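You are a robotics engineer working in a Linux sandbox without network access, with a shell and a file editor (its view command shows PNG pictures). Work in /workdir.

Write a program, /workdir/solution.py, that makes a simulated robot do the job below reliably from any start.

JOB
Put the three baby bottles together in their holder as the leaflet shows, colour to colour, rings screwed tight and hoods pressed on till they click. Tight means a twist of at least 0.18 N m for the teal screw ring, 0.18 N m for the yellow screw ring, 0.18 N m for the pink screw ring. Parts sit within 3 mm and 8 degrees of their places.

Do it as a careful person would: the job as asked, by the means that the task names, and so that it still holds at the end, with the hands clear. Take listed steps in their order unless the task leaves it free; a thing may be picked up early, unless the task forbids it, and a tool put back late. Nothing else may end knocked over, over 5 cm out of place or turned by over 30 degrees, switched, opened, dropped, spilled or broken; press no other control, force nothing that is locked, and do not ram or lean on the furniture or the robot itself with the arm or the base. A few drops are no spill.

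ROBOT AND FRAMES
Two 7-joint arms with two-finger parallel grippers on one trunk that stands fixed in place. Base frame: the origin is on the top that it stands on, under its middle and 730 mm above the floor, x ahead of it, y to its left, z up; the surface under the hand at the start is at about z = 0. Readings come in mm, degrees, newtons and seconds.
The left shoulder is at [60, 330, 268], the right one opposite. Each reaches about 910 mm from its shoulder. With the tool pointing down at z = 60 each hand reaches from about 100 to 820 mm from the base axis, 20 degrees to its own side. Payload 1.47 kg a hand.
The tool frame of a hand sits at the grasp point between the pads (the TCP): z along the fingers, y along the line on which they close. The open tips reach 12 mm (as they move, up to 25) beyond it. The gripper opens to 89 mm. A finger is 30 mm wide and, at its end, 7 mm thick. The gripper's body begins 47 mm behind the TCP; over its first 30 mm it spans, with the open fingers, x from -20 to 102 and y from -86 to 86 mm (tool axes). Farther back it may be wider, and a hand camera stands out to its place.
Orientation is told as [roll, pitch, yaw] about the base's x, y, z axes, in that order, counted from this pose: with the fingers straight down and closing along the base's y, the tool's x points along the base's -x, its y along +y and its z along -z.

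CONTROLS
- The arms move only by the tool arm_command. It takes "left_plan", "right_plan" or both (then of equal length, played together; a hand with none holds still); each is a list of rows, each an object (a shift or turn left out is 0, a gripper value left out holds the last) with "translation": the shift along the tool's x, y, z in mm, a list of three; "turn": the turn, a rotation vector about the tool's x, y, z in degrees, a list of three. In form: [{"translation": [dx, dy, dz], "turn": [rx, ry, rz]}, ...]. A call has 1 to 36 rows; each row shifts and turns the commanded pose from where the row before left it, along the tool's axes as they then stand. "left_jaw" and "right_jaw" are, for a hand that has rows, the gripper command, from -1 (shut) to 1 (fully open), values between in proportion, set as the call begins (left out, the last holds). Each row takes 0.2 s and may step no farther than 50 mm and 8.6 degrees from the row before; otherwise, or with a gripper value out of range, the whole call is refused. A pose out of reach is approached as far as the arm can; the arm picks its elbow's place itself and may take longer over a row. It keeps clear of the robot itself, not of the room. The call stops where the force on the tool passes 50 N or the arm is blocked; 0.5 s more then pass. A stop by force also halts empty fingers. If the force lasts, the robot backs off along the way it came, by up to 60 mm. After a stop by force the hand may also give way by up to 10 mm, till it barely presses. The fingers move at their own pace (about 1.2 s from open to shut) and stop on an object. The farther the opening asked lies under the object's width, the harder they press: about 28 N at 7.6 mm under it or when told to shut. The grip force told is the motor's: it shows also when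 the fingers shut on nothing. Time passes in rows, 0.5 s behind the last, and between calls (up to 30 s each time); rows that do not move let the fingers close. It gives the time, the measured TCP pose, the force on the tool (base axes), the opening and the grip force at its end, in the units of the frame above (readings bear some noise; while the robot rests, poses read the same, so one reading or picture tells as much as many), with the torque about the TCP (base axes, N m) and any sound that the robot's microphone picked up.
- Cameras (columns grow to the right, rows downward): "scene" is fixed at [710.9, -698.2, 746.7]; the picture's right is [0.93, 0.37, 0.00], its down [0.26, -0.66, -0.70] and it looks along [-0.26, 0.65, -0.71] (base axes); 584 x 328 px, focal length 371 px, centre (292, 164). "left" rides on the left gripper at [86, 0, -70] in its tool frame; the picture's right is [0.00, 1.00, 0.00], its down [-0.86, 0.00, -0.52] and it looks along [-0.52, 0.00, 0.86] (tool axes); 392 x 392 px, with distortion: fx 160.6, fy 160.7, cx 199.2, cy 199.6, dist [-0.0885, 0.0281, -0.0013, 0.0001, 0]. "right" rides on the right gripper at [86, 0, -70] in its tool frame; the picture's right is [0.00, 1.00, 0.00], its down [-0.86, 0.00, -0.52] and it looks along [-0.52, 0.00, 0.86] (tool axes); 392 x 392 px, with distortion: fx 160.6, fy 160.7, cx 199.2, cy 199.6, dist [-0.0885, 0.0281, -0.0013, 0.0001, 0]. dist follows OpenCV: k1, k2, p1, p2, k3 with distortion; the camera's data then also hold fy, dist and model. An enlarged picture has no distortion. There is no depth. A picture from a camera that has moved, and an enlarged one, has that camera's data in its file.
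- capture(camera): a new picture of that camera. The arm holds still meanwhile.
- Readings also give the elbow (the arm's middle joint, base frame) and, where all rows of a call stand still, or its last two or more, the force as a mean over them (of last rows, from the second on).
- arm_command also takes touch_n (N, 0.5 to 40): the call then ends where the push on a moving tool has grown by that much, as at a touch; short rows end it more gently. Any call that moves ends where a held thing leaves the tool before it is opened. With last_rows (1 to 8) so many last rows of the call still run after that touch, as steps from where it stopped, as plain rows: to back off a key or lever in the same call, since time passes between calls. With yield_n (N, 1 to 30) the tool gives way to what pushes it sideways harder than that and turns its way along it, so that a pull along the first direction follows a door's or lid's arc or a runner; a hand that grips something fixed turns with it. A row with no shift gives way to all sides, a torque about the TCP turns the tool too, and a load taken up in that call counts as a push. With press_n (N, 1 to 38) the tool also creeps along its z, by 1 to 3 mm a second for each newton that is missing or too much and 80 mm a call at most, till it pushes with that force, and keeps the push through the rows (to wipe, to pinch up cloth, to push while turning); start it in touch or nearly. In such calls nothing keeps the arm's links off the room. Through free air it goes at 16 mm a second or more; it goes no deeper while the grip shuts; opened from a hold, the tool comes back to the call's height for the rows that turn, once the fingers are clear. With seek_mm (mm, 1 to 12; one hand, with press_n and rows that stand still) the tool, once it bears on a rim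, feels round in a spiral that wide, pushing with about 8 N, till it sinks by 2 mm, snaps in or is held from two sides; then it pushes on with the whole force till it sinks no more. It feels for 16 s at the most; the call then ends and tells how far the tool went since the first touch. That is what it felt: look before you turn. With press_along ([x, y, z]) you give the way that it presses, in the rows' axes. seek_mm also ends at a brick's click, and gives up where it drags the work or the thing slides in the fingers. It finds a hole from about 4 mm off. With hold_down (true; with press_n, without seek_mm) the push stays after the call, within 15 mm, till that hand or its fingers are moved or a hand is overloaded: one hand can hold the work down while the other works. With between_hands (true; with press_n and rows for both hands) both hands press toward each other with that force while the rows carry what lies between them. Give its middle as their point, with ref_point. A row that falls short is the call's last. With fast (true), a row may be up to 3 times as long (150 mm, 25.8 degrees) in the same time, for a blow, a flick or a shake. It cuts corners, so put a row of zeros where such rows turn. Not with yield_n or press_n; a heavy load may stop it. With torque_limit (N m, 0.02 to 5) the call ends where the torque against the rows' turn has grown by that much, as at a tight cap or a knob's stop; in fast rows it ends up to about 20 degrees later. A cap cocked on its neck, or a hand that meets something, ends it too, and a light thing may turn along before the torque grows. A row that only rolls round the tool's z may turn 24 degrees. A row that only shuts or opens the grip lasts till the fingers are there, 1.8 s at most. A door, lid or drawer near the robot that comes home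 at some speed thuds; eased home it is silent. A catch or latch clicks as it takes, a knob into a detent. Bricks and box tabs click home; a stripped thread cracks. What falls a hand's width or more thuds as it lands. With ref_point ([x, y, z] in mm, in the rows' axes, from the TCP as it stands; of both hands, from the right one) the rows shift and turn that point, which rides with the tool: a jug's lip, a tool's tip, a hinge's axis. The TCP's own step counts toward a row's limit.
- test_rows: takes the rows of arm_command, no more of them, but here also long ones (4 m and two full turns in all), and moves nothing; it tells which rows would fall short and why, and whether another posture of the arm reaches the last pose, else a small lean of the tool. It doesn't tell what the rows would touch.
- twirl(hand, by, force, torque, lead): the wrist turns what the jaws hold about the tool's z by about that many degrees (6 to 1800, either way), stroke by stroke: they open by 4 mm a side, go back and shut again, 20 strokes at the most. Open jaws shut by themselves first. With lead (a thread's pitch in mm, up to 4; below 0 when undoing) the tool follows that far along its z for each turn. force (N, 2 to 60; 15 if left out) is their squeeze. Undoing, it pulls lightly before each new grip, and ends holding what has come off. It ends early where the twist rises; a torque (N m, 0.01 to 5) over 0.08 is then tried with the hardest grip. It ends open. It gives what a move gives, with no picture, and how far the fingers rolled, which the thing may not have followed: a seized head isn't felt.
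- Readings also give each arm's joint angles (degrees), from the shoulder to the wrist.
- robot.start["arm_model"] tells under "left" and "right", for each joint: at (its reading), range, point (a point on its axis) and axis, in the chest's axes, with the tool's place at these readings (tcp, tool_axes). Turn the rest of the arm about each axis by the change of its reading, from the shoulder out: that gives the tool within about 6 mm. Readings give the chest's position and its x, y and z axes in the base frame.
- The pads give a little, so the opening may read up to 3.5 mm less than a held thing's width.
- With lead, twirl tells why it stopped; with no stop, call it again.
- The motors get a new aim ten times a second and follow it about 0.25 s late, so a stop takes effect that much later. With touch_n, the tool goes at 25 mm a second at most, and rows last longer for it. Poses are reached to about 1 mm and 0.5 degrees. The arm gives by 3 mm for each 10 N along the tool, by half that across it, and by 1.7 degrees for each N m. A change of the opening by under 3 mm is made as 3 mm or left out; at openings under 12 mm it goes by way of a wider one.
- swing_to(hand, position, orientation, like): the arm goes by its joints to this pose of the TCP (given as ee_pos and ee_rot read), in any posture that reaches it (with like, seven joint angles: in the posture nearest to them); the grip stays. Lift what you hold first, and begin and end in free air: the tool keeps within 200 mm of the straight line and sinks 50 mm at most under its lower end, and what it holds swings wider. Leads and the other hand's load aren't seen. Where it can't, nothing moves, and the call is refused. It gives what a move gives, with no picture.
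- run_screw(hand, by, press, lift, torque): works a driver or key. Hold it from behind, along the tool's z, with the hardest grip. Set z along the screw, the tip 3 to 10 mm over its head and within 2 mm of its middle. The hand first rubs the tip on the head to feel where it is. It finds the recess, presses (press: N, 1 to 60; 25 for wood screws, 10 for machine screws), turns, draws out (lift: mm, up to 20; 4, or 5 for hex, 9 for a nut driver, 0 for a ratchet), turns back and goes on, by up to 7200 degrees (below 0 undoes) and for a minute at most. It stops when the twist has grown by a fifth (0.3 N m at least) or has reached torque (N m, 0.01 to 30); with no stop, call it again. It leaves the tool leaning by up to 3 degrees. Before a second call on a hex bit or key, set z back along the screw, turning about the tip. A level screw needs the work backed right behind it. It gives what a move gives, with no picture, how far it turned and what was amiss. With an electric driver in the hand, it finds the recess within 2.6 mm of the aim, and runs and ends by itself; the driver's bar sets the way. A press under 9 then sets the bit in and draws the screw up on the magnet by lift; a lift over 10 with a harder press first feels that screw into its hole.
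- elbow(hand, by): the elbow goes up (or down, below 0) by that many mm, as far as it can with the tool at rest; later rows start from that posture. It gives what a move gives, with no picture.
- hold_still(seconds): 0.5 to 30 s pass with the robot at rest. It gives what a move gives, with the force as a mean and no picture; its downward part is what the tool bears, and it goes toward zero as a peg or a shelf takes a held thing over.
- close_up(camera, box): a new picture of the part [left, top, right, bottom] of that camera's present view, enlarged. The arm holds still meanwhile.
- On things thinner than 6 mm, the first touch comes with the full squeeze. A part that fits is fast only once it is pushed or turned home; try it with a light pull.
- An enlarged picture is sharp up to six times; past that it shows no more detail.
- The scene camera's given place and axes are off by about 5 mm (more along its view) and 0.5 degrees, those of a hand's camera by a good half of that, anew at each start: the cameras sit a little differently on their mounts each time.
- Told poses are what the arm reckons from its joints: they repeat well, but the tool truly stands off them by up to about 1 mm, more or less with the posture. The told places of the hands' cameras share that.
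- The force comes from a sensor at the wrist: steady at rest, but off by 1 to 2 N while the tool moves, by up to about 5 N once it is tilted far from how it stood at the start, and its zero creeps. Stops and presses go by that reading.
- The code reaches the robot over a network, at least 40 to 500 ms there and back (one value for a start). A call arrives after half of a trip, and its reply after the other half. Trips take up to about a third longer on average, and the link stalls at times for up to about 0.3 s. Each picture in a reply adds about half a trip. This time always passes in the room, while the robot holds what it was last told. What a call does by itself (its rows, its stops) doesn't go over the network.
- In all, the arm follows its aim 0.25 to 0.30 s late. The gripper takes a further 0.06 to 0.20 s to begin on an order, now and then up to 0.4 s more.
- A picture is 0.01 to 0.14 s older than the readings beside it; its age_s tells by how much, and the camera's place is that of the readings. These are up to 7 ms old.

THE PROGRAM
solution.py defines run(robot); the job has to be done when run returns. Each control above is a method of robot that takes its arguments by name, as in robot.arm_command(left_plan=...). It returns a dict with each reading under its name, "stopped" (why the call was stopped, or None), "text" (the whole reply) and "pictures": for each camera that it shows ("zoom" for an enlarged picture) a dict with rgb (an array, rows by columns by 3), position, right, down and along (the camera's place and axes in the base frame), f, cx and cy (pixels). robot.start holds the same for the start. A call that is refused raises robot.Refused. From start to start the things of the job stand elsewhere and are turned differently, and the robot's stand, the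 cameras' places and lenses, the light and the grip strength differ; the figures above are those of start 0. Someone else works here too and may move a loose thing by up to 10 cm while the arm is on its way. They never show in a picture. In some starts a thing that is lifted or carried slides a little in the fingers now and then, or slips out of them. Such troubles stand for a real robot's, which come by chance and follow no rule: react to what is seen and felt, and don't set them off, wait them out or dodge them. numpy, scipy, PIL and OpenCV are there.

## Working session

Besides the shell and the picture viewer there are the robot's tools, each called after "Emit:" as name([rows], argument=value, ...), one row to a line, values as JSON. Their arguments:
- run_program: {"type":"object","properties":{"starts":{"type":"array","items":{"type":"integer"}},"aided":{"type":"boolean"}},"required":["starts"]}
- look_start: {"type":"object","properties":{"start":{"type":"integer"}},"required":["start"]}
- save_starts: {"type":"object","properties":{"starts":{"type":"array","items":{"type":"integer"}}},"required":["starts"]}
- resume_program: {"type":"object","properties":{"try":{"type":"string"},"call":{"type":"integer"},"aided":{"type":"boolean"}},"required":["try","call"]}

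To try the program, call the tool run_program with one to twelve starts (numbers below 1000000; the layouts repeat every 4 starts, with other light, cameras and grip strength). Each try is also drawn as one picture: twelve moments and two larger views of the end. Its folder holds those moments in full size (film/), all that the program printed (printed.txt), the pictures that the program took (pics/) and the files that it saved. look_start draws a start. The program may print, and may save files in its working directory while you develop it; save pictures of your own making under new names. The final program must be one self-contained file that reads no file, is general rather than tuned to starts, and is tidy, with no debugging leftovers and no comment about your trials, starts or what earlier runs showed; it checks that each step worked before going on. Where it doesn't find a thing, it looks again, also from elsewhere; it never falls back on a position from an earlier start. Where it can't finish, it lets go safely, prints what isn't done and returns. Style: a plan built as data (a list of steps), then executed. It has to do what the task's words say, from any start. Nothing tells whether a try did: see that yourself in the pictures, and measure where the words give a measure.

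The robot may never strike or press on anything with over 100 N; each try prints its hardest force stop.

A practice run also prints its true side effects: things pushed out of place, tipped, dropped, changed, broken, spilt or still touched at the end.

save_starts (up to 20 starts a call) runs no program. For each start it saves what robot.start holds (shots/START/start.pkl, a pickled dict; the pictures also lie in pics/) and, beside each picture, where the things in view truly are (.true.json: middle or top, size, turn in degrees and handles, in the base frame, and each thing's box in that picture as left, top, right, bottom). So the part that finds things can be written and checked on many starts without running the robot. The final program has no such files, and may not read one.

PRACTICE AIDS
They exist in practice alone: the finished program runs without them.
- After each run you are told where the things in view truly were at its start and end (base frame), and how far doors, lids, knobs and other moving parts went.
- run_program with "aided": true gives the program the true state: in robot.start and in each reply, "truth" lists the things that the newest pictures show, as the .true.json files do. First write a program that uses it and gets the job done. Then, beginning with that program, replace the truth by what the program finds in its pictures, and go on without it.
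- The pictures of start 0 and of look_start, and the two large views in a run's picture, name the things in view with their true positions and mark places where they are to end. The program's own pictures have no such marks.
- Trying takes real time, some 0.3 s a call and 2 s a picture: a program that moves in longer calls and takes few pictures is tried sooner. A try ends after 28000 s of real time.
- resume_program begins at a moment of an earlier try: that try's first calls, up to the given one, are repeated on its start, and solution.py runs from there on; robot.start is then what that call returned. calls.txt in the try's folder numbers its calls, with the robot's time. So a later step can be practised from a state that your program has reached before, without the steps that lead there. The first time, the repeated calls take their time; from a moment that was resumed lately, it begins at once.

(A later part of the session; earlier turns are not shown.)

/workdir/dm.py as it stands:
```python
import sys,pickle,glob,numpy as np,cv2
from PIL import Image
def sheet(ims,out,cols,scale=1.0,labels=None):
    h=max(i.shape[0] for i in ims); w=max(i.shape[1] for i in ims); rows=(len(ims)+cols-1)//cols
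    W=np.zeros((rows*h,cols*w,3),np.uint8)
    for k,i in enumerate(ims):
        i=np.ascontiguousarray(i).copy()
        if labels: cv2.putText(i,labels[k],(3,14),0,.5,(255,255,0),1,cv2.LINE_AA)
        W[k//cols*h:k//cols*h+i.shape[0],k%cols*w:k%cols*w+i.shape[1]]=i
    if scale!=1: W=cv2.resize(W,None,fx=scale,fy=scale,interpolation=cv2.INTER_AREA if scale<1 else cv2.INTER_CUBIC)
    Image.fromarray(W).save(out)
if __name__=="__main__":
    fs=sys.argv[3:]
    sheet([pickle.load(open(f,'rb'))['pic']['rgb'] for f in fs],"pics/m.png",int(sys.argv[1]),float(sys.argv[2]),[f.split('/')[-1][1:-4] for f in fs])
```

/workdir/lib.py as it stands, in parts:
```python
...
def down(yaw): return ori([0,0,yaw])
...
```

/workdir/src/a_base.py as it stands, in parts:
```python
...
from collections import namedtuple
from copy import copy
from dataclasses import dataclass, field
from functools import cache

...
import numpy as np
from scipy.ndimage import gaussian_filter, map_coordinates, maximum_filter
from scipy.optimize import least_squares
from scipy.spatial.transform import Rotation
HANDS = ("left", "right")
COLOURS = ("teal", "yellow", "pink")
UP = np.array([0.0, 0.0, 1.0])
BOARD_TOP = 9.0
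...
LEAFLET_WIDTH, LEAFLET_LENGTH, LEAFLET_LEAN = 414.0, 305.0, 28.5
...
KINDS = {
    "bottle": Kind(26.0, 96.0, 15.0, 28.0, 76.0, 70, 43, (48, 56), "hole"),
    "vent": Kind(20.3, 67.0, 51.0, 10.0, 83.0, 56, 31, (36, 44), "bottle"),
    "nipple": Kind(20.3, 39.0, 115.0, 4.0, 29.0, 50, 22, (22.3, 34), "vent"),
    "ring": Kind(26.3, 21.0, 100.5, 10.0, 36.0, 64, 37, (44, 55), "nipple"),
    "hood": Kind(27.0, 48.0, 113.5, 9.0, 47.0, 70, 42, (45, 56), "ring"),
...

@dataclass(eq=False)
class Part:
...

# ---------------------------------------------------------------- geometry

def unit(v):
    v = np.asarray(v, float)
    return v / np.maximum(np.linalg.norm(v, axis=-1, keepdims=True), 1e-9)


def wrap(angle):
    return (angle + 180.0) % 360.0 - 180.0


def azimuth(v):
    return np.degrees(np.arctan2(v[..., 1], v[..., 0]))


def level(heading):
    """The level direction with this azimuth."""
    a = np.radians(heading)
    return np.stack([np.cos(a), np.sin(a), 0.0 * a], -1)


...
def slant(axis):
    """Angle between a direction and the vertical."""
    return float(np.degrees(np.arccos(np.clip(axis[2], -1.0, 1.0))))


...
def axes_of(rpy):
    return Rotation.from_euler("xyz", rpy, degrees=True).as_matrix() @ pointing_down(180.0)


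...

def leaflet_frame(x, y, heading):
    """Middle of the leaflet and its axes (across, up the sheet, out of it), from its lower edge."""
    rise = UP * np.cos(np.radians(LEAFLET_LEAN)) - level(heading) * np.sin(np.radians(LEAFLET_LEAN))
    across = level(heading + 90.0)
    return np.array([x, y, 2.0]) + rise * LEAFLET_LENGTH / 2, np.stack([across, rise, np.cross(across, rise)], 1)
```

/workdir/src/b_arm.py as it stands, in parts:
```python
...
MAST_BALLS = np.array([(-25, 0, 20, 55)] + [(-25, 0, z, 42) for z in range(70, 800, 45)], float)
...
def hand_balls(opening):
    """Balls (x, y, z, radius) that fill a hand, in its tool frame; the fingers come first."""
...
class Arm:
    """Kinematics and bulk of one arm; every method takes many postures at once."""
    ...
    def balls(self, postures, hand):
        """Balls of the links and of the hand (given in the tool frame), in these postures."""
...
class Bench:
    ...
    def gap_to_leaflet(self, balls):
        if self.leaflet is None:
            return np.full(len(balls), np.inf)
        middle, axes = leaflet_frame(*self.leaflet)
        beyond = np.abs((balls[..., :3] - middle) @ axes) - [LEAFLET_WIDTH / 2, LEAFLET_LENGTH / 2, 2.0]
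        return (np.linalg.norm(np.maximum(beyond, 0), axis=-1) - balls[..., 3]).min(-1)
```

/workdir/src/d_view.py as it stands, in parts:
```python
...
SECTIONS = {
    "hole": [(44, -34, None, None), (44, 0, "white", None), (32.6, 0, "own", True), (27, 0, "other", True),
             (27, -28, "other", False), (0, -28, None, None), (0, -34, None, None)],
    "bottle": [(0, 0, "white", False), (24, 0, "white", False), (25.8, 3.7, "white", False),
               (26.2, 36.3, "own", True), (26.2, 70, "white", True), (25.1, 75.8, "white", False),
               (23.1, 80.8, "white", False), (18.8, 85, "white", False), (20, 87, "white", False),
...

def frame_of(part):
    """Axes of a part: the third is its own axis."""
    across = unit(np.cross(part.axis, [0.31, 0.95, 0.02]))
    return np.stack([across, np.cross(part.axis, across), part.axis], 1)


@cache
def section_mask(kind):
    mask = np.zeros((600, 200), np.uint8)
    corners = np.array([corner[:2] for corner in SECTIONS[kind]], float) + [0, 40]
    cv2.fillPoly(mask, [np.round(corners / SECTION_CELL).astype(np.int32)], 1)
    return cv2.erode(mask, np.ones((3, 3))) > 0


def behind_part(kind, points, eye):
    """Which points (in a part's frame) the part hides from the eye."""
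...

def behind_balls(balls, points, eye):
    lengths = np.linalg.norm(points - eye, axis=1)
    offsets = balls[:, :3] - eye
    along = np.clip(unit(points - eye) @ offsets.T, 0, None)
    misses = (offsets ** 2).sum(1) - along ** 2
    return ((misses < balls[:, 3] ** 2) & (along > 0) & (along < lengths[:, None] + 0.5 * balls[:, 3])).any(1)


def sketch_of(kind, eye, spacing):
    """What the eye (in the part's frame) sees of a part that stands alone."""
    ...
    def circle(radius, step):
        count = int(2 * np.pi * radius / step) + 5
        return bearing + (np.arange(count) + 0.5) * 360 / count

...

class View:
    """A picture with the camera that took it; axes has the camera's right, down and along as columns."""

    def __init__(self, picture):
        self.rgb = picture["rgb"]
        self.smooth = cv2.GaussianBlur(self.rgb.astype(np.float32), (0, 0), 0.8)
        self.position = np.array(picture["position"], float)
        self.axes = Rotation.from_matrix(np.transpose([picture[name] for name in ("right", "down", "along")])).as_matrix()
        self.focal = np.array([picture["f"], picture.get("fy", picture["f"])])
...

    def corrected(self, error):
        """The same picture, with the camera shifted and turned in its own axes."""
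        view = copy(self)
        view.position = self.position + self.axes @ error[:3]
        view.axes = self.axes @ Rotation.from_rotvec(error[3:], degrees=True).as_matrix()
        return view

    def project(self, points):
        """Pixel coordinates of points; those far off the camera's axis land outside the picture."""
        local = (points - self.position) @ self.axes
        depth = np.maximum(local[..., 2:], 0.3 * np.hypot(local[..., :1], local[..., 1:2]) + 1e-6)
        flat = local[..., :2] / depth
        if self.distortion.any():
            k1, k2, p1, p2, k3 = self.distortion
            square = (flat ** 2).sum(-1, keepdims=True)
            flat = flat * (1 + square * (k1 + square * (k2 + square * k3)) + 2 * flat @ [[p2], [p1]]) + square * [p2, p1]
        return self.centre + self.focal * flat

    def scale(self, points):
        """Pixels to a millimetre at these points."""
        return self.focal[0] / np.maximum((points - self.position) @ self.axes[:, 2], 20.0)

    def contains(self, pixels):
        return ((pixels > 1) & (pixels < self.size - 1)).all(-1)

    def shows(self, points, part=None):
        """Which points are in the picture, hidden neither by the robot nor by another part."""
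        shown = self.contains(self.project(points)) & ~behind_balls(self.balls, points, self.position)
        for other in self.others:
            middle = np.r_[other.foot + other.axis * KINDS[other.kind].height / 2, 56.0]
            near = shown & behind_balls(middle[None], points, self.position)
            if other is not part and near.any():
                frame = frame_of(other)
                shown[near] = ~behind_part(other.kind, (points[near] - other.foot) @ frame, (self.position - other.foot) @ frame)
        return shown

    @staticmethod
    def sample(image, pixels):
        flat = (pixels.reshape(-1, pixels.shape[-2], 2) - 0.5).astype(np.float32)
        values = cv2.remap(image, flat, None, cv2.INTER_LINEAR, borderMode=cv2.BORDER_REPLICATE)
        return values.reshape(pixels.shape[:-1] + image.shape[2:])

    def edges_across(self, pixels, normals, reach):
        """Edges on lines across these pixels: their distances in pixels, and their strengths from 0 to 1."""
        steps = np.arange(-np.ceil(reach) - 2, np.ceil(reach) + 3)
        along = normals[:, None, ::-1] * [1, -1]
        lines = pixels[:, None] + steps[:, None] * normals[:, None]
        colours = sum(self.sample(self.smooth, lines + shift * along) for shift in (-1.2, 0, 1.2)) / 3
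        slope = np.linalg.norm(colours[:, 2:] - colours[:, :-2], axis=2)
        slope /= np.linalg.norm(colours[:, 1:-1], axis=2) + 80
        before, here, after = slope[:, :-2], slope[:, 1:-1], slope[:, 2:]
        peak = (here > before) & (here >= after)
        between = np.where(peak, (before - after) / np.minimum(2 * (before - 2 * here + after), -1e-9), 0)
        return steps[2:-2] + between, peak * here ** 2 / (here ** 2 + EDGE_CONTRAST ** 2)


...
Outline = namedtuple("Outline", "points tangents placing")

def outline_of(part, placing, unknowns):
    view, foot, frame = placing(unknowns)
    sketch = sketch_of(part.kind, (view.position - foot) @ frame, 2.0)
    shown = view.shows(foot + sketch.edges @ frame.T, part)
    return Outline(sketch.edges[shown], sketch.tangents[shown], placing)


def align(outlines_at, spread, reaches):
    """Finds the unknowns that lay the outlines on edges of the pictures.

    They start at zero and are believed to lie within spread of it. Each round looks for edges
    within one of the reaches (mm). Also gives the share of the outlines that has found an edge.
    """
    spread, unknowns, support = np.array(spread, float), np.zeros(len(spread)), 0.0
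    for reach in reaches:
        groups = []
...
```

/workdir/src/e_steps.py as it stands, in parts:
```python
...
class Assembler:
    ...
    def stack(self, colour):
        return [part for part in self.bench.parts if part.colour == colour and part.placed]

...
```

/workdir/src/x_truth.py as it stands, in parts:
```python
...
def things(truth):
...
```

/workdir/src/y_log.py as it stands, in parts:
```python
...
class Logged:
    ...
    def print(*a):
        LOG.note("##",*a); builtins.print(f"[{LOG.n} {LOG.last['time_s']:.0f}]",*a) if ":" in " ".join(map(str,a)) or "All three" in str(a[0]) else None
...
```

View /workdir/pics/m.png

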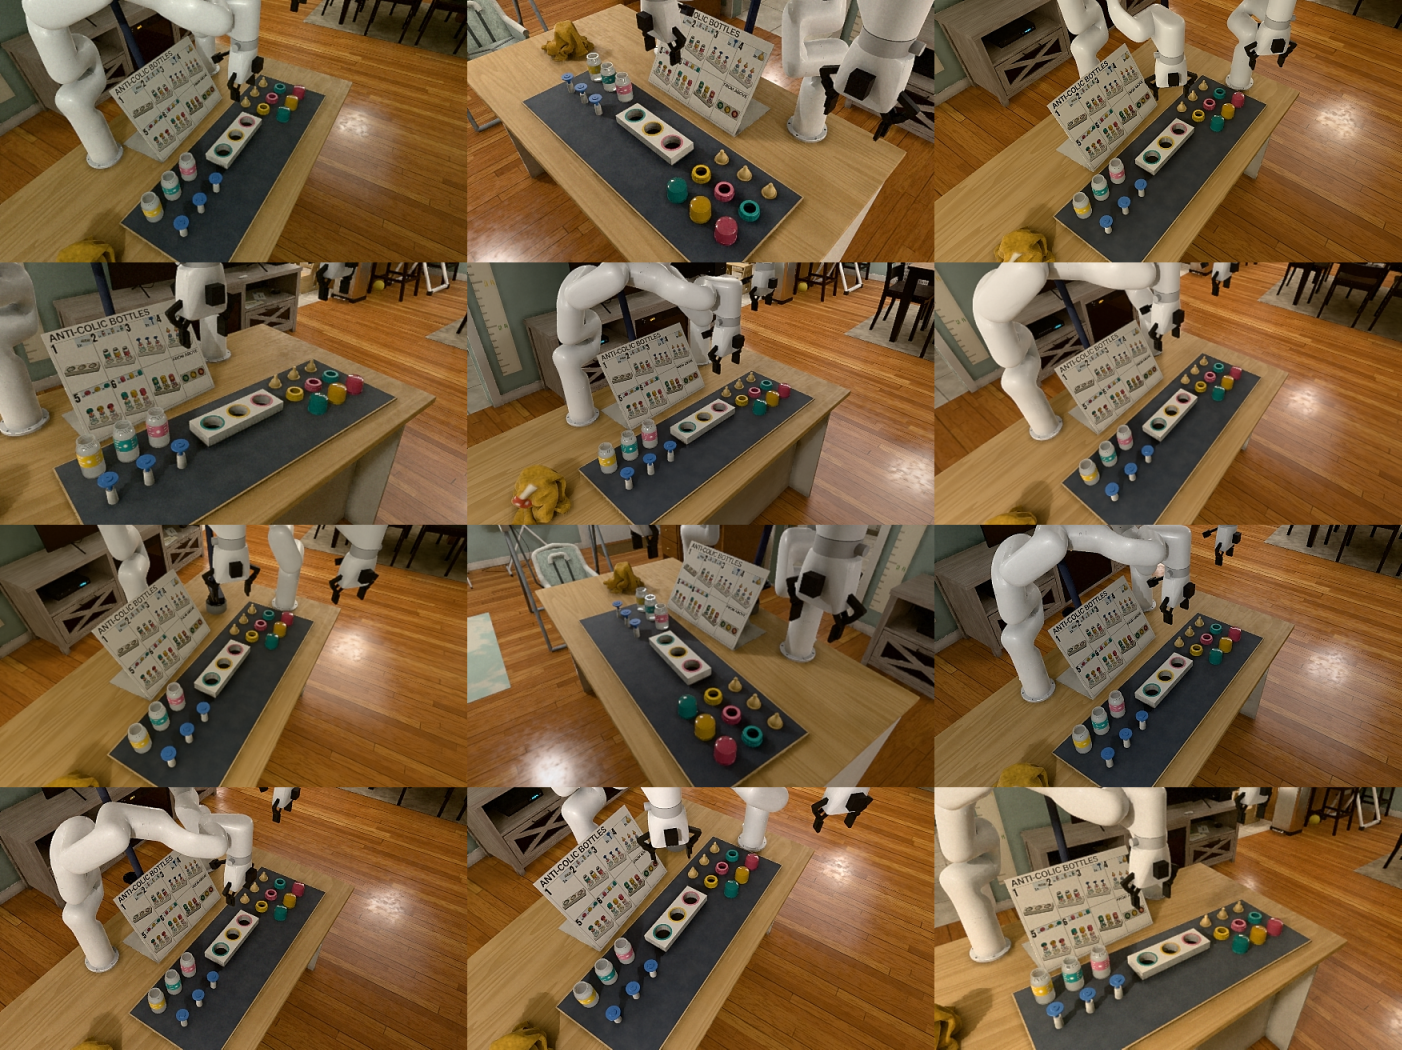

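```bash
cd /workdir && python3 - <<'E'
s=open('src/a_base.py').read()
a=s.index('@dataclass(eq=False)'); b=s.index('# ---------------------------------------------------------------- geometry')
s=s[:a]+'''# How far a part has come: a hood is fast once it has clicked, a ring once it is tight.
LOOSE, SET, RUN_DOWN, FAST = range(4)


@dataclass(eq=False)
class Part:
    """A round thing: foot is the middle of its underside, axis points from there to its top."""
    kind: str
    colour: str
    foot: np.ndarray
    axis: np.ndarray = field(default_factory=UP.copy)
    stage: int = LOOSE
    held: bool = False
    squeeze: np.ndarray = field(default_factory=np.eye(3).copy)

    def __str__(self):
        return f"{self.colour} {self.kind}" if self.colour else self.kind

    @property
    def hue(self):
        return {"vent": "blue", "nipple": "tan"}.get(self.kind, self.colour)

    @property
    def middle(self):
        return self.foot + self.axis * KINDS[self.kind].height / 2

    @property
    def upright(self):
        return slant(self.axis) < 15

    @property
    def frame(self):
        across = unit(np.cross(self.axis, [0.31, 0.95, 0.02]))
        return self.squeeze @ np.stack([across, np.cross(self.axis, across), self.axis], 1)

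    def to_base(self, points):
        return self.foot + points @ self.frame.T

    def to_own(self, points):
        return (points - self.foot) @ np.linalg.inv(self.frame).T


'''+s[b:]
s=s.replace('from copy import copy\nfrom dataclasses import dataclass, field','from copy import copy\nfrom dataclasses import dataclass, field, replace').replace('from functools import cache','from functools import cache, cached_property')
s=s.replace('from scipy.ndimage import gaussian_filter, map_coordinates, maximum_filter\nfrom scipy.optimize import least_squares','from scipy.optimize import linear_sum_assignment')
s=s.replace('''def azimuth(v):''','''def ramp(x, zero, one):
    return np.clip((x - zero) / (one - zero), 0.0, 1.0)


def lattice(*ranges):
    """All combinations of the values, one to a row."""
    return np.stack(np.meshgrid(*ranges, indexing="ij"), -1).reshape(-1, len(ranges)).astype(float)


def azimuth(v):''')
a=s.index('def leaflet_frame')
s=s[:a]+'''def leaflet_frame(place):
    """Middle of the leaflet and its axes (across, up the sheet, out of it).

    Its place is the middle of its lower edge (x, y) and the heading that it faces.
    """
    heading, lean = place[..., 2], np.radians(LEAFLET_LEAN)
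    across, rise = level(heading + 90.0), UP * np.cos(lean) - level(heading) * np.sin(lean)
    return place * [1, 1, 0] + 2 * UP + rise * LEAFLET_LENGTH / 2, np.stack([across, rise, np.cross(across, rise)], -1)
'''
open('src/a_base.py','w').write(s)

s=open('src/b_arm.py').read()
s=s.replace('leaflet_frame(*self.leaflet)','leaflet_frame(self.leaflet)')
open('src/b_arm.py','w').write(s)

s=open('src/d_view.py').read()
a=s.index('def frame_of'); b=s.index('@cache\ndef section_mask'); s=s[:a]+s[b:]
a=s.index('class View:'); b=s.index('    def corrected')
s=s[:a]+'''def tint_of(rgb):
    """The colour that white things have in a picture."""
    tint, pixels = np.array([1.06, 1.0, 0.9]), cv2.blur(rgb, (3, 3)).reshape(-1, 3) + 1.0
    for paleness in (0.2, 0.12):
        balanced = pixels / tint
        pale = pixels[(np.ptp(balanced, axis=1) < paleness * balanced.max(1)) & (balanced.min(1) > 110) & (pixels.max(1) < 245)]
        if len(pale) > 500:
            tint = np.median(pale / pale[:, 1:2], 0)
    return tint


class View:
    """A picture with the camera that took it; axes has the camera's right, down and along as columns.

    Balls (of the robot) and others (parts) are what may stand in the way of a thing.
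    """

    def __init__(self, picture, tint):
        self.colours = cv2.GaussianBlur((picture["rgb"] / tint).astype(np.float32), (0, 0), 0.8)
        self.position = np.array(picture["position"], float)
        self.axes = Rotation.from_matrix(np.transpose([picture[name] for name in ("right", "down", "along")])).as_matrix()
        self.focal = np.array([picture["f"], picture.get("fy", picture["f"])])
        self.centre = np.array([picture["cx"], picture["cy"]])
        self.distortion = np.array(picture.get("dist", np.zeros(5)), float)
        self.size = np.array(self.colours.shape[1::-1])
        self.balls, self.others = np.zeros((0, 4)), []

    @cached_property
    def hues(self):
        """For each hue, how surely each pixel has it."""
        angle, saturation, value = cv2.split(cv2.cvtColor(self.colours, cv2.COLOR_RGB2HSV))
        chroma = saturation * value

        def near(middle, half):
            return ramp(np.abs(wrap(angle - middle)), 1.7 * half, half)

        return {"teal": near(176, 16) * ramp(saturation, 0.2, 0.4) * ramp(chroma, 12, 24),
                "yellow": near(47, 9) * ramp(saturation, 0.45, 0.75) * ramp(chroma, 20, 40),
                "pink": near(346, 18) * ramp(saturation, 0.12, 0.28) * ramp(chroma, 14, 28),
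                "blue": near(214, 9) * ramp(saturation, 0.35, 0.5) * ramp(chroma, 32, 52),
                "tan": near(41, 9) * ramp(saturation, 0.15, 0.3) * ramp(saturation, 0.98, 0.8) * ramp(chroma, 12, 26),
                "white": ramp(saturation, 0.3, 0.16) * ramp(value, 60, 95)}

'''+s[b:]
a=s.index('    def shows('); b=s.index('    @staticmethod\n    def sample')
s=s[:a]+'''    def shows(self, points, ignore=None):
        """Which points are in the picture, hidden neither by the robot nor by a part."""
        shown = self.contains(self.project(points)) & ~behind_balls(self.balls, points, self.position)
        for other in self.others:
            near = shown & behind_balls(np.r_[other.middle, 56.0][None], points, self.position)
            if other is not ignore and near.any():
                shown[near] = ~behind_part(other.kind, other.to_own(points[near]), other.to_own(self.position))
        return shown

'''+s[b:]
s=s.replace('self.sample(self.smooth,','self.sample(self.colours,')
a=s.index('def outline_of'); b=s.index('def align(')
s=s[:a]+'''def outline_of(view, part, placing):
    sketch = sketch_of(part.kind, part.to_own(view.position), 2.0)
    shown = view.shows(part.to_base(sketch.edges)) & exposed(part, sketch.edges)
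    return Outline(sketch.edges[shown], sketch.tangents[shown], placing)


'''+s[b:]
s=s.replace('''def behind_balls(''','''def exposed(part, points):
    """The stem of a standing vent is inside its stand or its bottle."""
    return (points[:, 2] > 50) | (part.kind != "vent" or part.held or not part.upright)


def behind_balls(''')
s=s.replace('''    def shows(self, points, ignore=None):''','''    def shows(self, points):''').replace("if other is not ignore and near.any():","if near.any():")
s=s.replace('''    def project(self, points):''','''    def without(self, *parts):
        """The same view, in which these parts hide nothing."""
        view = copy(self)
        view.hues, view.others = self.hues, [other for other in self.others if other not in parts]
        return view

    def project(self, points):''')
open('src/d_view.py','w').write(s)
E
cat > src/d_find.py <<'E'
# ---------------------------------------------------------------- finding things in a picture

# By how much the axis of a part that lies on its side points upward.
LYING = {"bottle": 0.0, "vent": 14.3, "nipple": -24.5, "ring": 0.0, "hood": 0.0}
TABLE_X, TABLE_Y = np.arange(-100.0, 950.0, 5.0), np.arange(-750.0, 750.0, 5.0)
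GOOD_HUES, GOOD_EDGES = 0.4, 0.35

# A pose that a part may have, and how well the picture bears it out.
Match = namedtuple("Match", "merit part")


def square(half, step):
    """Level shifts."""
    steps = np.arange(-(half // step), half // step + 1) * step
    return lattice(steps, steps, [0.0])


def rate(view, part, shifts):
    """How well the hues agree with the part after each shift, up to 1; and how much of it shows."""
    sketch = sketch_of(part.kind, part.to_own(view.position), 5.0)
    sizes = sketch.sizes * exposed(part, sketch.patches)
    patches, halo = part.to_base(sketch.patches), part.to_base(sketch.halo[exposed(part, sketch.halo)])
    whole, sizes = sizes.sum(), sizes * view.shows(patches)

    def share(hue, points, weights=None):
        if not len(points):
            return np.zeros(len(shifts))
        return np.average(view.sample(view.hues[hue], view.project(points + shifts[:, None])), 1, weights)

    fits, weights = [np.zeros(len(shifts))], [1e-6]
    for name in ("own", "white"):
        chosen = (sketch.hues == name) & (sizes > 0)
        fits.append(share(part.hue if name == "own" else name, patches[chosen], sizes[chosen]))
        weights.append(np.sqrt(sizes[chosen].sum()) * (3 if name == "own" and part.kind == "hole" else 1))
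    halo = patches[(sketch.hues == "other") & (sizes > 0)] if part.kind == "hole" else halo[view.shows(halo)]
    spill = share(part.hue, halo) + (0.5 * share("white", halo) if part.stage == LOOSE else 0)
    return np.average(fits, 0, weights) - spill, sizes.sum() / whole


def slide(view, part, shifts):
    """The part, shifted to where its hues agree best."""
    merits, _ = rate(view, part, shifts)
    return Match(merits.max(), replace(part, foot=part.foot + shifts[merits.argmax()]))


def snap(view, part, spread, axes=np.eye(3)):
    """The part, moved onto the edges in the picture.

    Spread tells how far it may shift along the axes, turn about them and (in percent) flatten along the second.
    """
    def moved(values):
        turn = Rotation.from_rotvec(axes @ values[3:6], degrees=True).as_matrix()
        flatten = np.eye(3) + np.outer(axes[:, 1], axes[:, 1]) * values[6] / 100
        return replace(part, foot=part.middle + axes @ values[:3] + turn @ (part.foot - part.middle),
                       axis=turn @ part.axis, squeeze=flatten @ part.squeeze)

    def placing(values):
        there = moved(values)
        return view, there.foot, there.frame

    finest = max(0.8, 1.5 / view.scale(part.middle))
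    values, support = align(lambda values: [outline_of(view, moved(values), placing)],
                            np.maximum(spread, 1e-3), (2.5 + finest, 1.8 * finest, finest))
    return Match(support, moved(values))


def best(matches):
    return max(matches, key=lambda match: match.merit)


def resting(part, axis, spot):
    """A loose part that rests on the board with this axis, with its middle over the spot."""
    corners = np.array([corner[:2] for corner in SECTIONS[part.kind]])
    lowest = (corners @ [-np.hypot(*axis[:2]), axis[2]]).min()
    foot = (spot - axis * KINDS[part.kind].height / 2) * [1, 1, 0] + UP * (BOARD_TOP - lowest)
    return replace(part, foot=foot, axis=axis, stage=LOOSE, held=False, squeeze=np.eye(3))


def fallen(part):
    """The part lying on its side in every direction, and upside down."""
    rise = np.radians(LYING[part.kind])
    axes = [*(level(np.arange(0.0, 360.0, 20.0)) * np.cos(rise) + UP * np.sin(rise)), -UP]
    return [resting(part, axis, part.middle) for axis in axes]


def blots(view, hue, count=9):
    """Rays through the most striking patches of a hue that are about as large as a part."""
    ground = lattice(TABLE_X, TABLE_Y, [45.0])
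    pixels = view.project(ground)
    flat = (view.sample(view.hues[hue], pixels.reshape(len(TABLE_X), -1, 2)).ravel() * view.contains(pixels))
    flat = flat.reshape(len(TABLE_X), -1)
    around = [cv2.blur(flat, size) for size in ((25, 3), (3, 25))]
    contrast = cv2.GaussianBlur(flat, (0, 0), 2.6) - 0.8 * np.maximum(cv2.blur(flat, (25, 25)), np.minimum(*around))
    peaks = np.flatnonzero((contrast == cv2.dilate(contrast, np.ones((9, 9)))) & (contrast > 0.04))
    peaks = peaks[view.shows(ground[peaks] + 25 * unit(view.position - ground[peaks]))]
    return ground[peaks[np.argsort(-contrast.ravel()[peaks])[:count]]] - view.position


def on_ray(view, part, ray):
    """The part at the height that it has, with its coloured bulk on the ray."""
    bulk = part.foot + part.axis * {"bottle": 53.0, "vent": 60.0, "nipple": 14.0}.get(part.kind, KINDS[part.kind].height / 2)
    return replace(part, foot=part.foot + view.position + ray * (bulk[2] - view.position[2]) / ray[2] - bulk)


def scan(view, wanted, poses_of):
    """Looks all over the picture for the wanted parts, in the poses given for each; maps parts to what was found."""
    found = {}
    for hue in {part.hue for part in wanted}:
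        parts, rays = [part for part in wanted if part.hue == hue], blots(view, hue)
        columns = {}
        for part in parts:
            if (part.kind, part.stage) not in columns:
                rough = [best(slide(view, on_ray(view, pose, ray), square(21, 7.0)) for pose in poses_of(part)) for ray in rays]
                columns[part.kind, part.stage] = [slide(view, match.part, square(8, 2.0)) for match in rough]
        table = [columns[part.kind, part.stage] for part in parts]
        merits = np.array([[match.merit for match in row] for row in table]).reshape(len(parts), len(rays))
        while merits.size:
            pairs = [pair for pair in zip(*linear_sum_assignment(np.maximum(merits, GOOD_HUES), maximize=True))
                     if merits[pair] > GOOD_HUES]
            clashes = [min(a, b, key=merits.__getitem__) for a, b in combinations(pairs, 2)
                       if same_spot(view, table[a[0]][a[1]].part, table[b[0]][b[1]].part)]
            if not clashes:
                found.update({parts[row]: table[row][column] for row, column in pairs})
                break
            merits[clashes[0]] = 0
    return found


def same_spot(view, a, b):
    rays = unit([a.middle - view.position, b.middle - view.position])
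    return np.linalg.norm(rays[0] - rays[1]) * np.linalg.norm(a.middle - view.position) < 28


def find_leaflet(view):
    """Place of the large white sheet that leans on the table, and how well the picture bears it out."""
    paper = view.hues["white"].copy()
    for middle, radius in zip(view.project(view.balls[:, :3]), view.balls[:, 3] * view.scale(view.balls[:, :3])):
        cv2.circle(paper, np.clip(middle, -5000, 5000).astype(int).tolist(), int(radius * 1.1), 0.35, -1)
    half = np.array([LEAFLET_WIDTH / 2, LEAFLET_LENGTH / 2, 0.0])
    steps = np.linspace(-0.9, 0.9, 8)
    border = np.vstack([lattice(steps, [-1, 1], [0]), lattice([-1, 1], steps, [0])])
    outward = np.trunc(border)
    place, merit = np.array([350.0, 0.0, 0.0]), 0.0
    for counts, step in (((14, 22, 10), (25, 25, 12)), ((4, 4, 4), (10, 10, 4)), ((4, 4, 4), (3, 3, 1.2))):
        places = place + lattice(*(np.arange(-count, count + 1) for count in counts)) * step
        blurred = cv2.GaussianBlur(paper, (0, 0), 0.4 * step[0] * view.scale(leaflet_frame(place)[0]) + 0.5)
        middles, axes = leaflet_frame(places)
        inner, outer = (view.sample(blurred, view.project(middles[:, None] + points @ np.swapaxes(axes, 1, 2))).mean(1)
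                        for points in (np.vstack([border * half * 0.5, border * half - outward * (step[0] + 4)]),
                                       border * half + outward * (step[0] + 4)))
        merits = (inner - outer) * (((view.position - middles) * axes[..., 2]).sum(1) > 0)
        place, merit = places[merits.argmax()], merits.max()

    def outlines(values):
        steps = np.linspace(-0.97, 0.97, 40)
        border = np.vstack([lattice(steps, [-1, 1], [0]), lattice([-1, 1], steps, [0])])
        middle, axes = leaflet_frame(place + values)
        shown = view.shows(middle + border * half @ axes.T)
        return [Outline((border * half)[shown], np.abs(np.trunc(border))[shown][:, [1, 0, 2]],
                        lambda values: (view, *leaflet_frame(place + values)))]

    return place + align(outlines, (6, 6, 2), (6, 3))[0], merit
E
sed -i 's/^from functools import cache, cached_property/from functools import cache, cached_property\nfrom itertools import combinations/' src/a_base.py
cat > vis.py <<'E'
import pickle,glob,os,sys,time,json
from dm import sheet
for _f in os.environ.get("SRC","a_base b_arm c_motion d_view d_find").split(): exec(compile(open(f'/workdir/src/{_f}.py').read(),_f,'exec'))
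exec(open('/workdir/src/x_truth.py').read().split("class Eyes")[0])
np.set_printoptions(suppress=True,linewidth=200,precision=2)
RUNS=['022_start1','022_start2']+[f'025_start{k}' for k in range(4,12)]
LEAF=[np.r_[np.array(c[:2])+96.5*level(c[2]-90)[:2],c[2]-90] for c in ((162,-47,92),(159,-19,90),(250,-276,138),(171,-24,94))]
def load(f): return pickle.load(open(f,'rb'))
def files(run,pat): return sorted(glob.glob(f'/workdir/runs/{run}/d*_{pat}.pkl'))
def draw(view,parts,scale=1,tint=(1.06,1,.9)):
    im=cv2.resize(np.clip(view.colours,0,255).astype(np.uint8),None,fx=scale,fy=scale,interpolation=cv2.INTER_CUBIC)
    for p in parts:
        s=sketch_of(p.kind,p.to_own(view.position),2.)
        for q in view.project(p.to_base(s.edges))*scale-.5: cv2.circle(im,(int(q[0]*16),int(q[1]*16)),9,(255,0,0),-1,cv2.LINE_AA,4)
    return im
_arms={}
def robot_balls(st,R,own=None):
    out=[MAST_BALLS]
    for h in HANDS:
        arm=Arm(st,h); L,H=arm.balls(np.array([R[h+'_joint angles']]),hand_balls(R[h+'_grip_width']))
        if h==own:
            b=hand_balls(R[h+'_grip_width'])[:20]; out.append(np.c_[b[:,:3]@axes_of(R[h+'_ee_rot']).T+R[h+'_ee_pos'],b[:,3]])
        else: out+=[L[0],H[0]]
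    return np.vstack(out)
def truth_parts(T):
    return [Part(k,c,f,stage=SET if k=='hole' or f[2]>12 else LOOSE) for k,c,f,t in things(T) if t['tilt']<8]
def wanted():
    return [Part(k,c if k not in('vent','nipple') else None,np.array([0,0,43. if k=='hole' else 9.]),stage=SET if k=='hole' else LOOSE) for k in KINDS for c in COLOURS]
def stitched(run):
    T=[load(f) for f in files(run,'tile')]; S=load(files(run,'scene')[0]); k=T[0]['pic']['f']/S['pic']['f']
    big=np.zeros((int(328*k)+2,int(584*k)+2,3),np.uint8)
    for t in T:
        p=t['pic']; x,y=round(292*k-p['cx']),round(164*k-p['cy']); big[y:y+328,x:x+584]=p['rgb']
    return dict(S['pic'],rgb=big,f=T[0]['pic']['f'],cx=292*k,cy=164*k),S
E
cat > scn.py <<'E'
from vis import *
def test(name,pic,st,R,T,L):
    t=time.time(); v=View(pic,tint_of(st['pictures']['scene']['rgb'])); v.balls=robot_balls(st,R)
    lf,lm=find_leaflet(v); t1=time.time()
    F=scan(v,wanted(),lambda p:[p]); P=truth_parts(T); E=[]; bad=[]
    for w,m in F.items():
        c=[p for p in P if p.kind==w.kind and p.hue==w.hue]; e=min((m.part.foot-p.foot for p in c),key=np.linalg.norm,default=np.ones(3)*99)
        if np.linalg.norm(e)>32: bad.append(f"{w}@{m.part.foot[:2].round()} {m.merit:.2f}")
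        else: E.append(np.r_[e[:2],m.merit,w.kind=='hole'])
    E=np.array(E); off=E[E[:,3]>0,:2].mean(0)
    print(name,'n',len(E),'off',off.round(0),'resid %.0f'%np.abs(E[:,:2]-off).max(),'min %.2f'%E[:,2].min(),'leaf',(lf-L-np.r_[off,0]).round(0),'%.2f'%lm,'t %.1f %.1f'%(t1-t,time.time()-t1),bad,[str(w) for w in wanted() if not any(str(w)==str(x) for x in F)])
    return v,F
if __name__=="__main__":
  for s in range(int(sys.argv[1]),20,2):
    st=load(f'shots/{s}/start.pkl'); test(s,st['pictures']['scene'],st,st,json.load(open(f'shots/{s}/pics/000_scene.true.json'))['things'],LEAF[s%4])
  for r in RUNS[int(sys.argv[1])::2]:
    pic,S=stitched(r); test(r,pic,load(f'runs/{r}/start.pkl'),S['reading'],S['truth'],LEAF[int(r.split('start')[1])%4])
E
export OMP_NUM_THREADS=1; python3 scn.py 0 > /tmp/a.txt 2>&1 & python3 scn.py 1 > /tmp/b.txt 2>&1; wait; cat /tmp/a.txt /tmp/b.txt | cut -c1-220
```

```text
0 n 15 off [-7.  2.] resid 9 min 0.57 leaf [ -3. -11.   0.] 0.54 t 0.4 1.1 [] ['yellow hole']
2 n 15 off [-3.  7.] resid 11 min 0.44 leaf [-2. -0.  1.] 0.66 t 0.3 1.1 [] ['yellow bottle', 'teal ring', 'yellow hole']
4 n 11 off [ 10. -11.] resid 16 min 0.44 leaf [ 11. -12.   0.] 0.54 t 0.3 1.0 ['teal ring@[469. 319.] 0.61', 'yellow ring@[469. 149.] 0.71'] ['nipple', 'nipple', 'nipple', 'yellow hole', 'pink hole']
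6 n 15 off [ 8. -0.] resid 8 min 0.54 leaf [ 5. -3. -1.] 0.65 t 0.3 1.2 [] ['yellow hole']
8 n 14 off [-2. 17.] resid 12 min 0.49 leaf [-2. -9.  1.] 0.57 t 0.3 1.1 [] ['yellow bottle', 'yellow hole']
10 n 15 off [-5. -3.] resid 11 min 0.60 leaf [-5.  0.  0.] 0.63 t 0.3 1.0 [] ['yellow bottle', 'yellow hole']
12 n 14 off [4. 2.] resid 9 min 0.44 leaf [-2. -5. -2.] 0.53 t 0.3 1.1 ['nipple@[ 598. -518.] 0.45'] ['yellow hole']
14 n 15 off [2. 4.] resid 11 min 0.43 leaf [ 7. -6. -0.] 0.68 t 0.4 1.2 [] ['yellow bottle', 'yellow hole']
16 n 14 off [  3. -20.] resid 7 min 0.54 leaf [ 1. -8. -0.] 0.63 t 0.3 1.2 ['nipple@[ 668. -419.] 0.42'] ['yellow hole']
18 n 16 off [-7. -1.] resid 8 min 0.55 leaf [ 3. -4.  0.] 0.68 t 0.3 1.2 [] ['yellow bottle', 'yellow hole']
022_start1 n 16 off [-16.  13.] resid 5 min 0.76 leaf [-2.  4.  1.] 0.62 t 0.3 1.2 ['vent@[577. 744.] 0.65'] ['yellow hole']
025_start4 n 13 off [ 13. -18.] resid 10 min 0.61 leaf [14. -8.  1.] 0.56 t 0.3 1.1 ['teal ring@[469. 317.] 0.74'] ['nipple', 'nipple', 'nipple', 'yellow hole']
025_start6 n 15 off [ 9. -1.] resid 7 min 0.77 leaf [ 5. -0. -1.] 0.66 t 0.3 1.2 [] ['yellow hole']
025_start8 n 13 off [-2. 15.] resid 3 min 0.75 leaf [-2. -6.  0.] 0.59 t 0.3 1.2 [] ['yellow bottle', 'nipple', 'nipple', 'nipple', 'yellow hole']
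025_start10 n 16 off [-5. -4.] resid 3 min 0.83 leaf [-5.  2.  0.] 0.71 t 0.3 1.3 [] ['yellow bottle', 'yellow hole']
1 n 15 off [-17.  11.] resid 7 min 0.44 leaf [-1.  6.  1.] 0.59 t 0.4 1.1 ['vent@[583. 748.] 0.63'] ['yellow hole']
3 n 14 off [-2. -1.] resid 7 min 0.52 leaf [-7. 15.  1.] 0.44 t 0.3 1.1 [] ['yellow hole']
5 n 12 off [-12.   8.] resid 8 min 0.45 leaf [ -2. -14.   0.] 0.55 t 0.3 0.9 [] ['yellow bottle', 'teal ring', 'yellow ring', 'yellow hole']
7 n 14 off [  5. -13.] resid 5 min 0.43 leaf [1. 6. 0.] 0.41 t 0.3 1.1 [] ['vent', 'vent', 'vent', 'yellow hole']
9 n 13 off [1. 8.] resid 5 min 0.52 leaf [-0.  8. -0.] 0.50 t 0.3 1.1 [] ['yellow hole']
11 n 15 off [-3.  3.] resid 7 min 0.55 leaf [ 51. -45.  -5.] 0.42 t 0.4 1.2 [] ['yellow hole']
13 n 14 off [5. 8.] resid 11 min 0.52 leaf [ 2. -8. -0.] 0.62 t 0.2 1.0 [] ['yellow hole', 'pink hole']
15 n 13 off [ -7. -10.] resid 5 min 0.42 leaf [-3. 10. -0.] 0.56 t 0.4 0.9 ['nipple@[533. 596.] 0.41'] ['yellow bottle', 'yellow hole']
17 n 13 off [3. 4.] resid 7 min 0.57 leaf [-2. -5.  0.] 0.57 t 0.2 1.1 [] ['yellow bottle', 'nipple', 'nipple', 'nipple', 'yellow hole']
19 n 13 off [ 6. -1.] resid 17 min 0.46 leaf [12. -1. -0.] 0.52 t 0.4 1.1 [] ['yellow bottle', 'nipple', 'nipple', 'nipple', 'yellow hole']
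022_start2 n 16 off [-1.  5.] resid 6 min 0.73 leaf [-3.  0.  1.] 0.72 t 0.3 1.2 [] ['yellow bottle', 'yellow hole']
025_start5 n 15 off [-11.   3.] resid 3 min 0.64 leaf [-2. -8.  1.] 0.62 t 0.4 1.1 [] ['yellow bottle', 'yellow hole']
025_start7 n 13 off [  7. -10.] resid 5 min 0.51 leaf [ 9. 21.  5.] 0.47 t 0.3 1.2 ['teal hole@[ -29. -392.] 0.54'] ['vent', 'vent', 'vent', 'yellow hole']
025_start9 n 14 off [2. 9.] resid 10 min 0.43 leaf [-0.  6.  0.] 0.58 t 0.4 1.2 ['nipple@[513. 500.] 0.42'] ['yellow hole']
025_start11 n 16 off [-4.  1.] resid 5 min 0.71 leaf [ 41. -39.  -4.] 0.46 t 0.3 1.3 [] ['yellow hole']
```

```bash
cd /workdir && cat > hm.py <<'E'
from scn import *
COL=dict(teal=(0,200,200),yellow=(255,255,0),pink=(255,60,160),blue=(40,90,255),tan=(150,90,30),white=(200,200,200))
def paint(v): return np.clip(sum(v.hues[h][...,None]*np.array(c) for h,c in COL.items()),0,255).astype(np.uint8)
if __name__=="__main__":
  ims=[]
  for r in sys.argv[1:]:
    pic,S=stitched(r); st=load(f'runs/{r}/start.pkl'); v=View(pic,tint_of(st['pictures']['scene']['rgb'])); v.balls=robot_balls(st,S['reading']); print(tint_of(st['pictures']['scene']['rgb']))
    im=paint(v)
    for h in ('yellow','tan','blue'):
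        for q in v.project(v.position+blots(v,h)): cv2.circle(im,tuple(q.astype(int).tolist()),9,{'yellow':(0,255,0),'tan':(255,0,0),'blue':(255,255,255)}[h],2)
    ims+=[pic['rgb'],im]
  sheet(ims,'pics/m.png',2,.66)
E
python3 hm.py 025_start4 025_start7 025_start8
```

```text
[1.05 1.   0.92]
[1.04 1.   0.9 ]
[1.01 1.   0.91]
```

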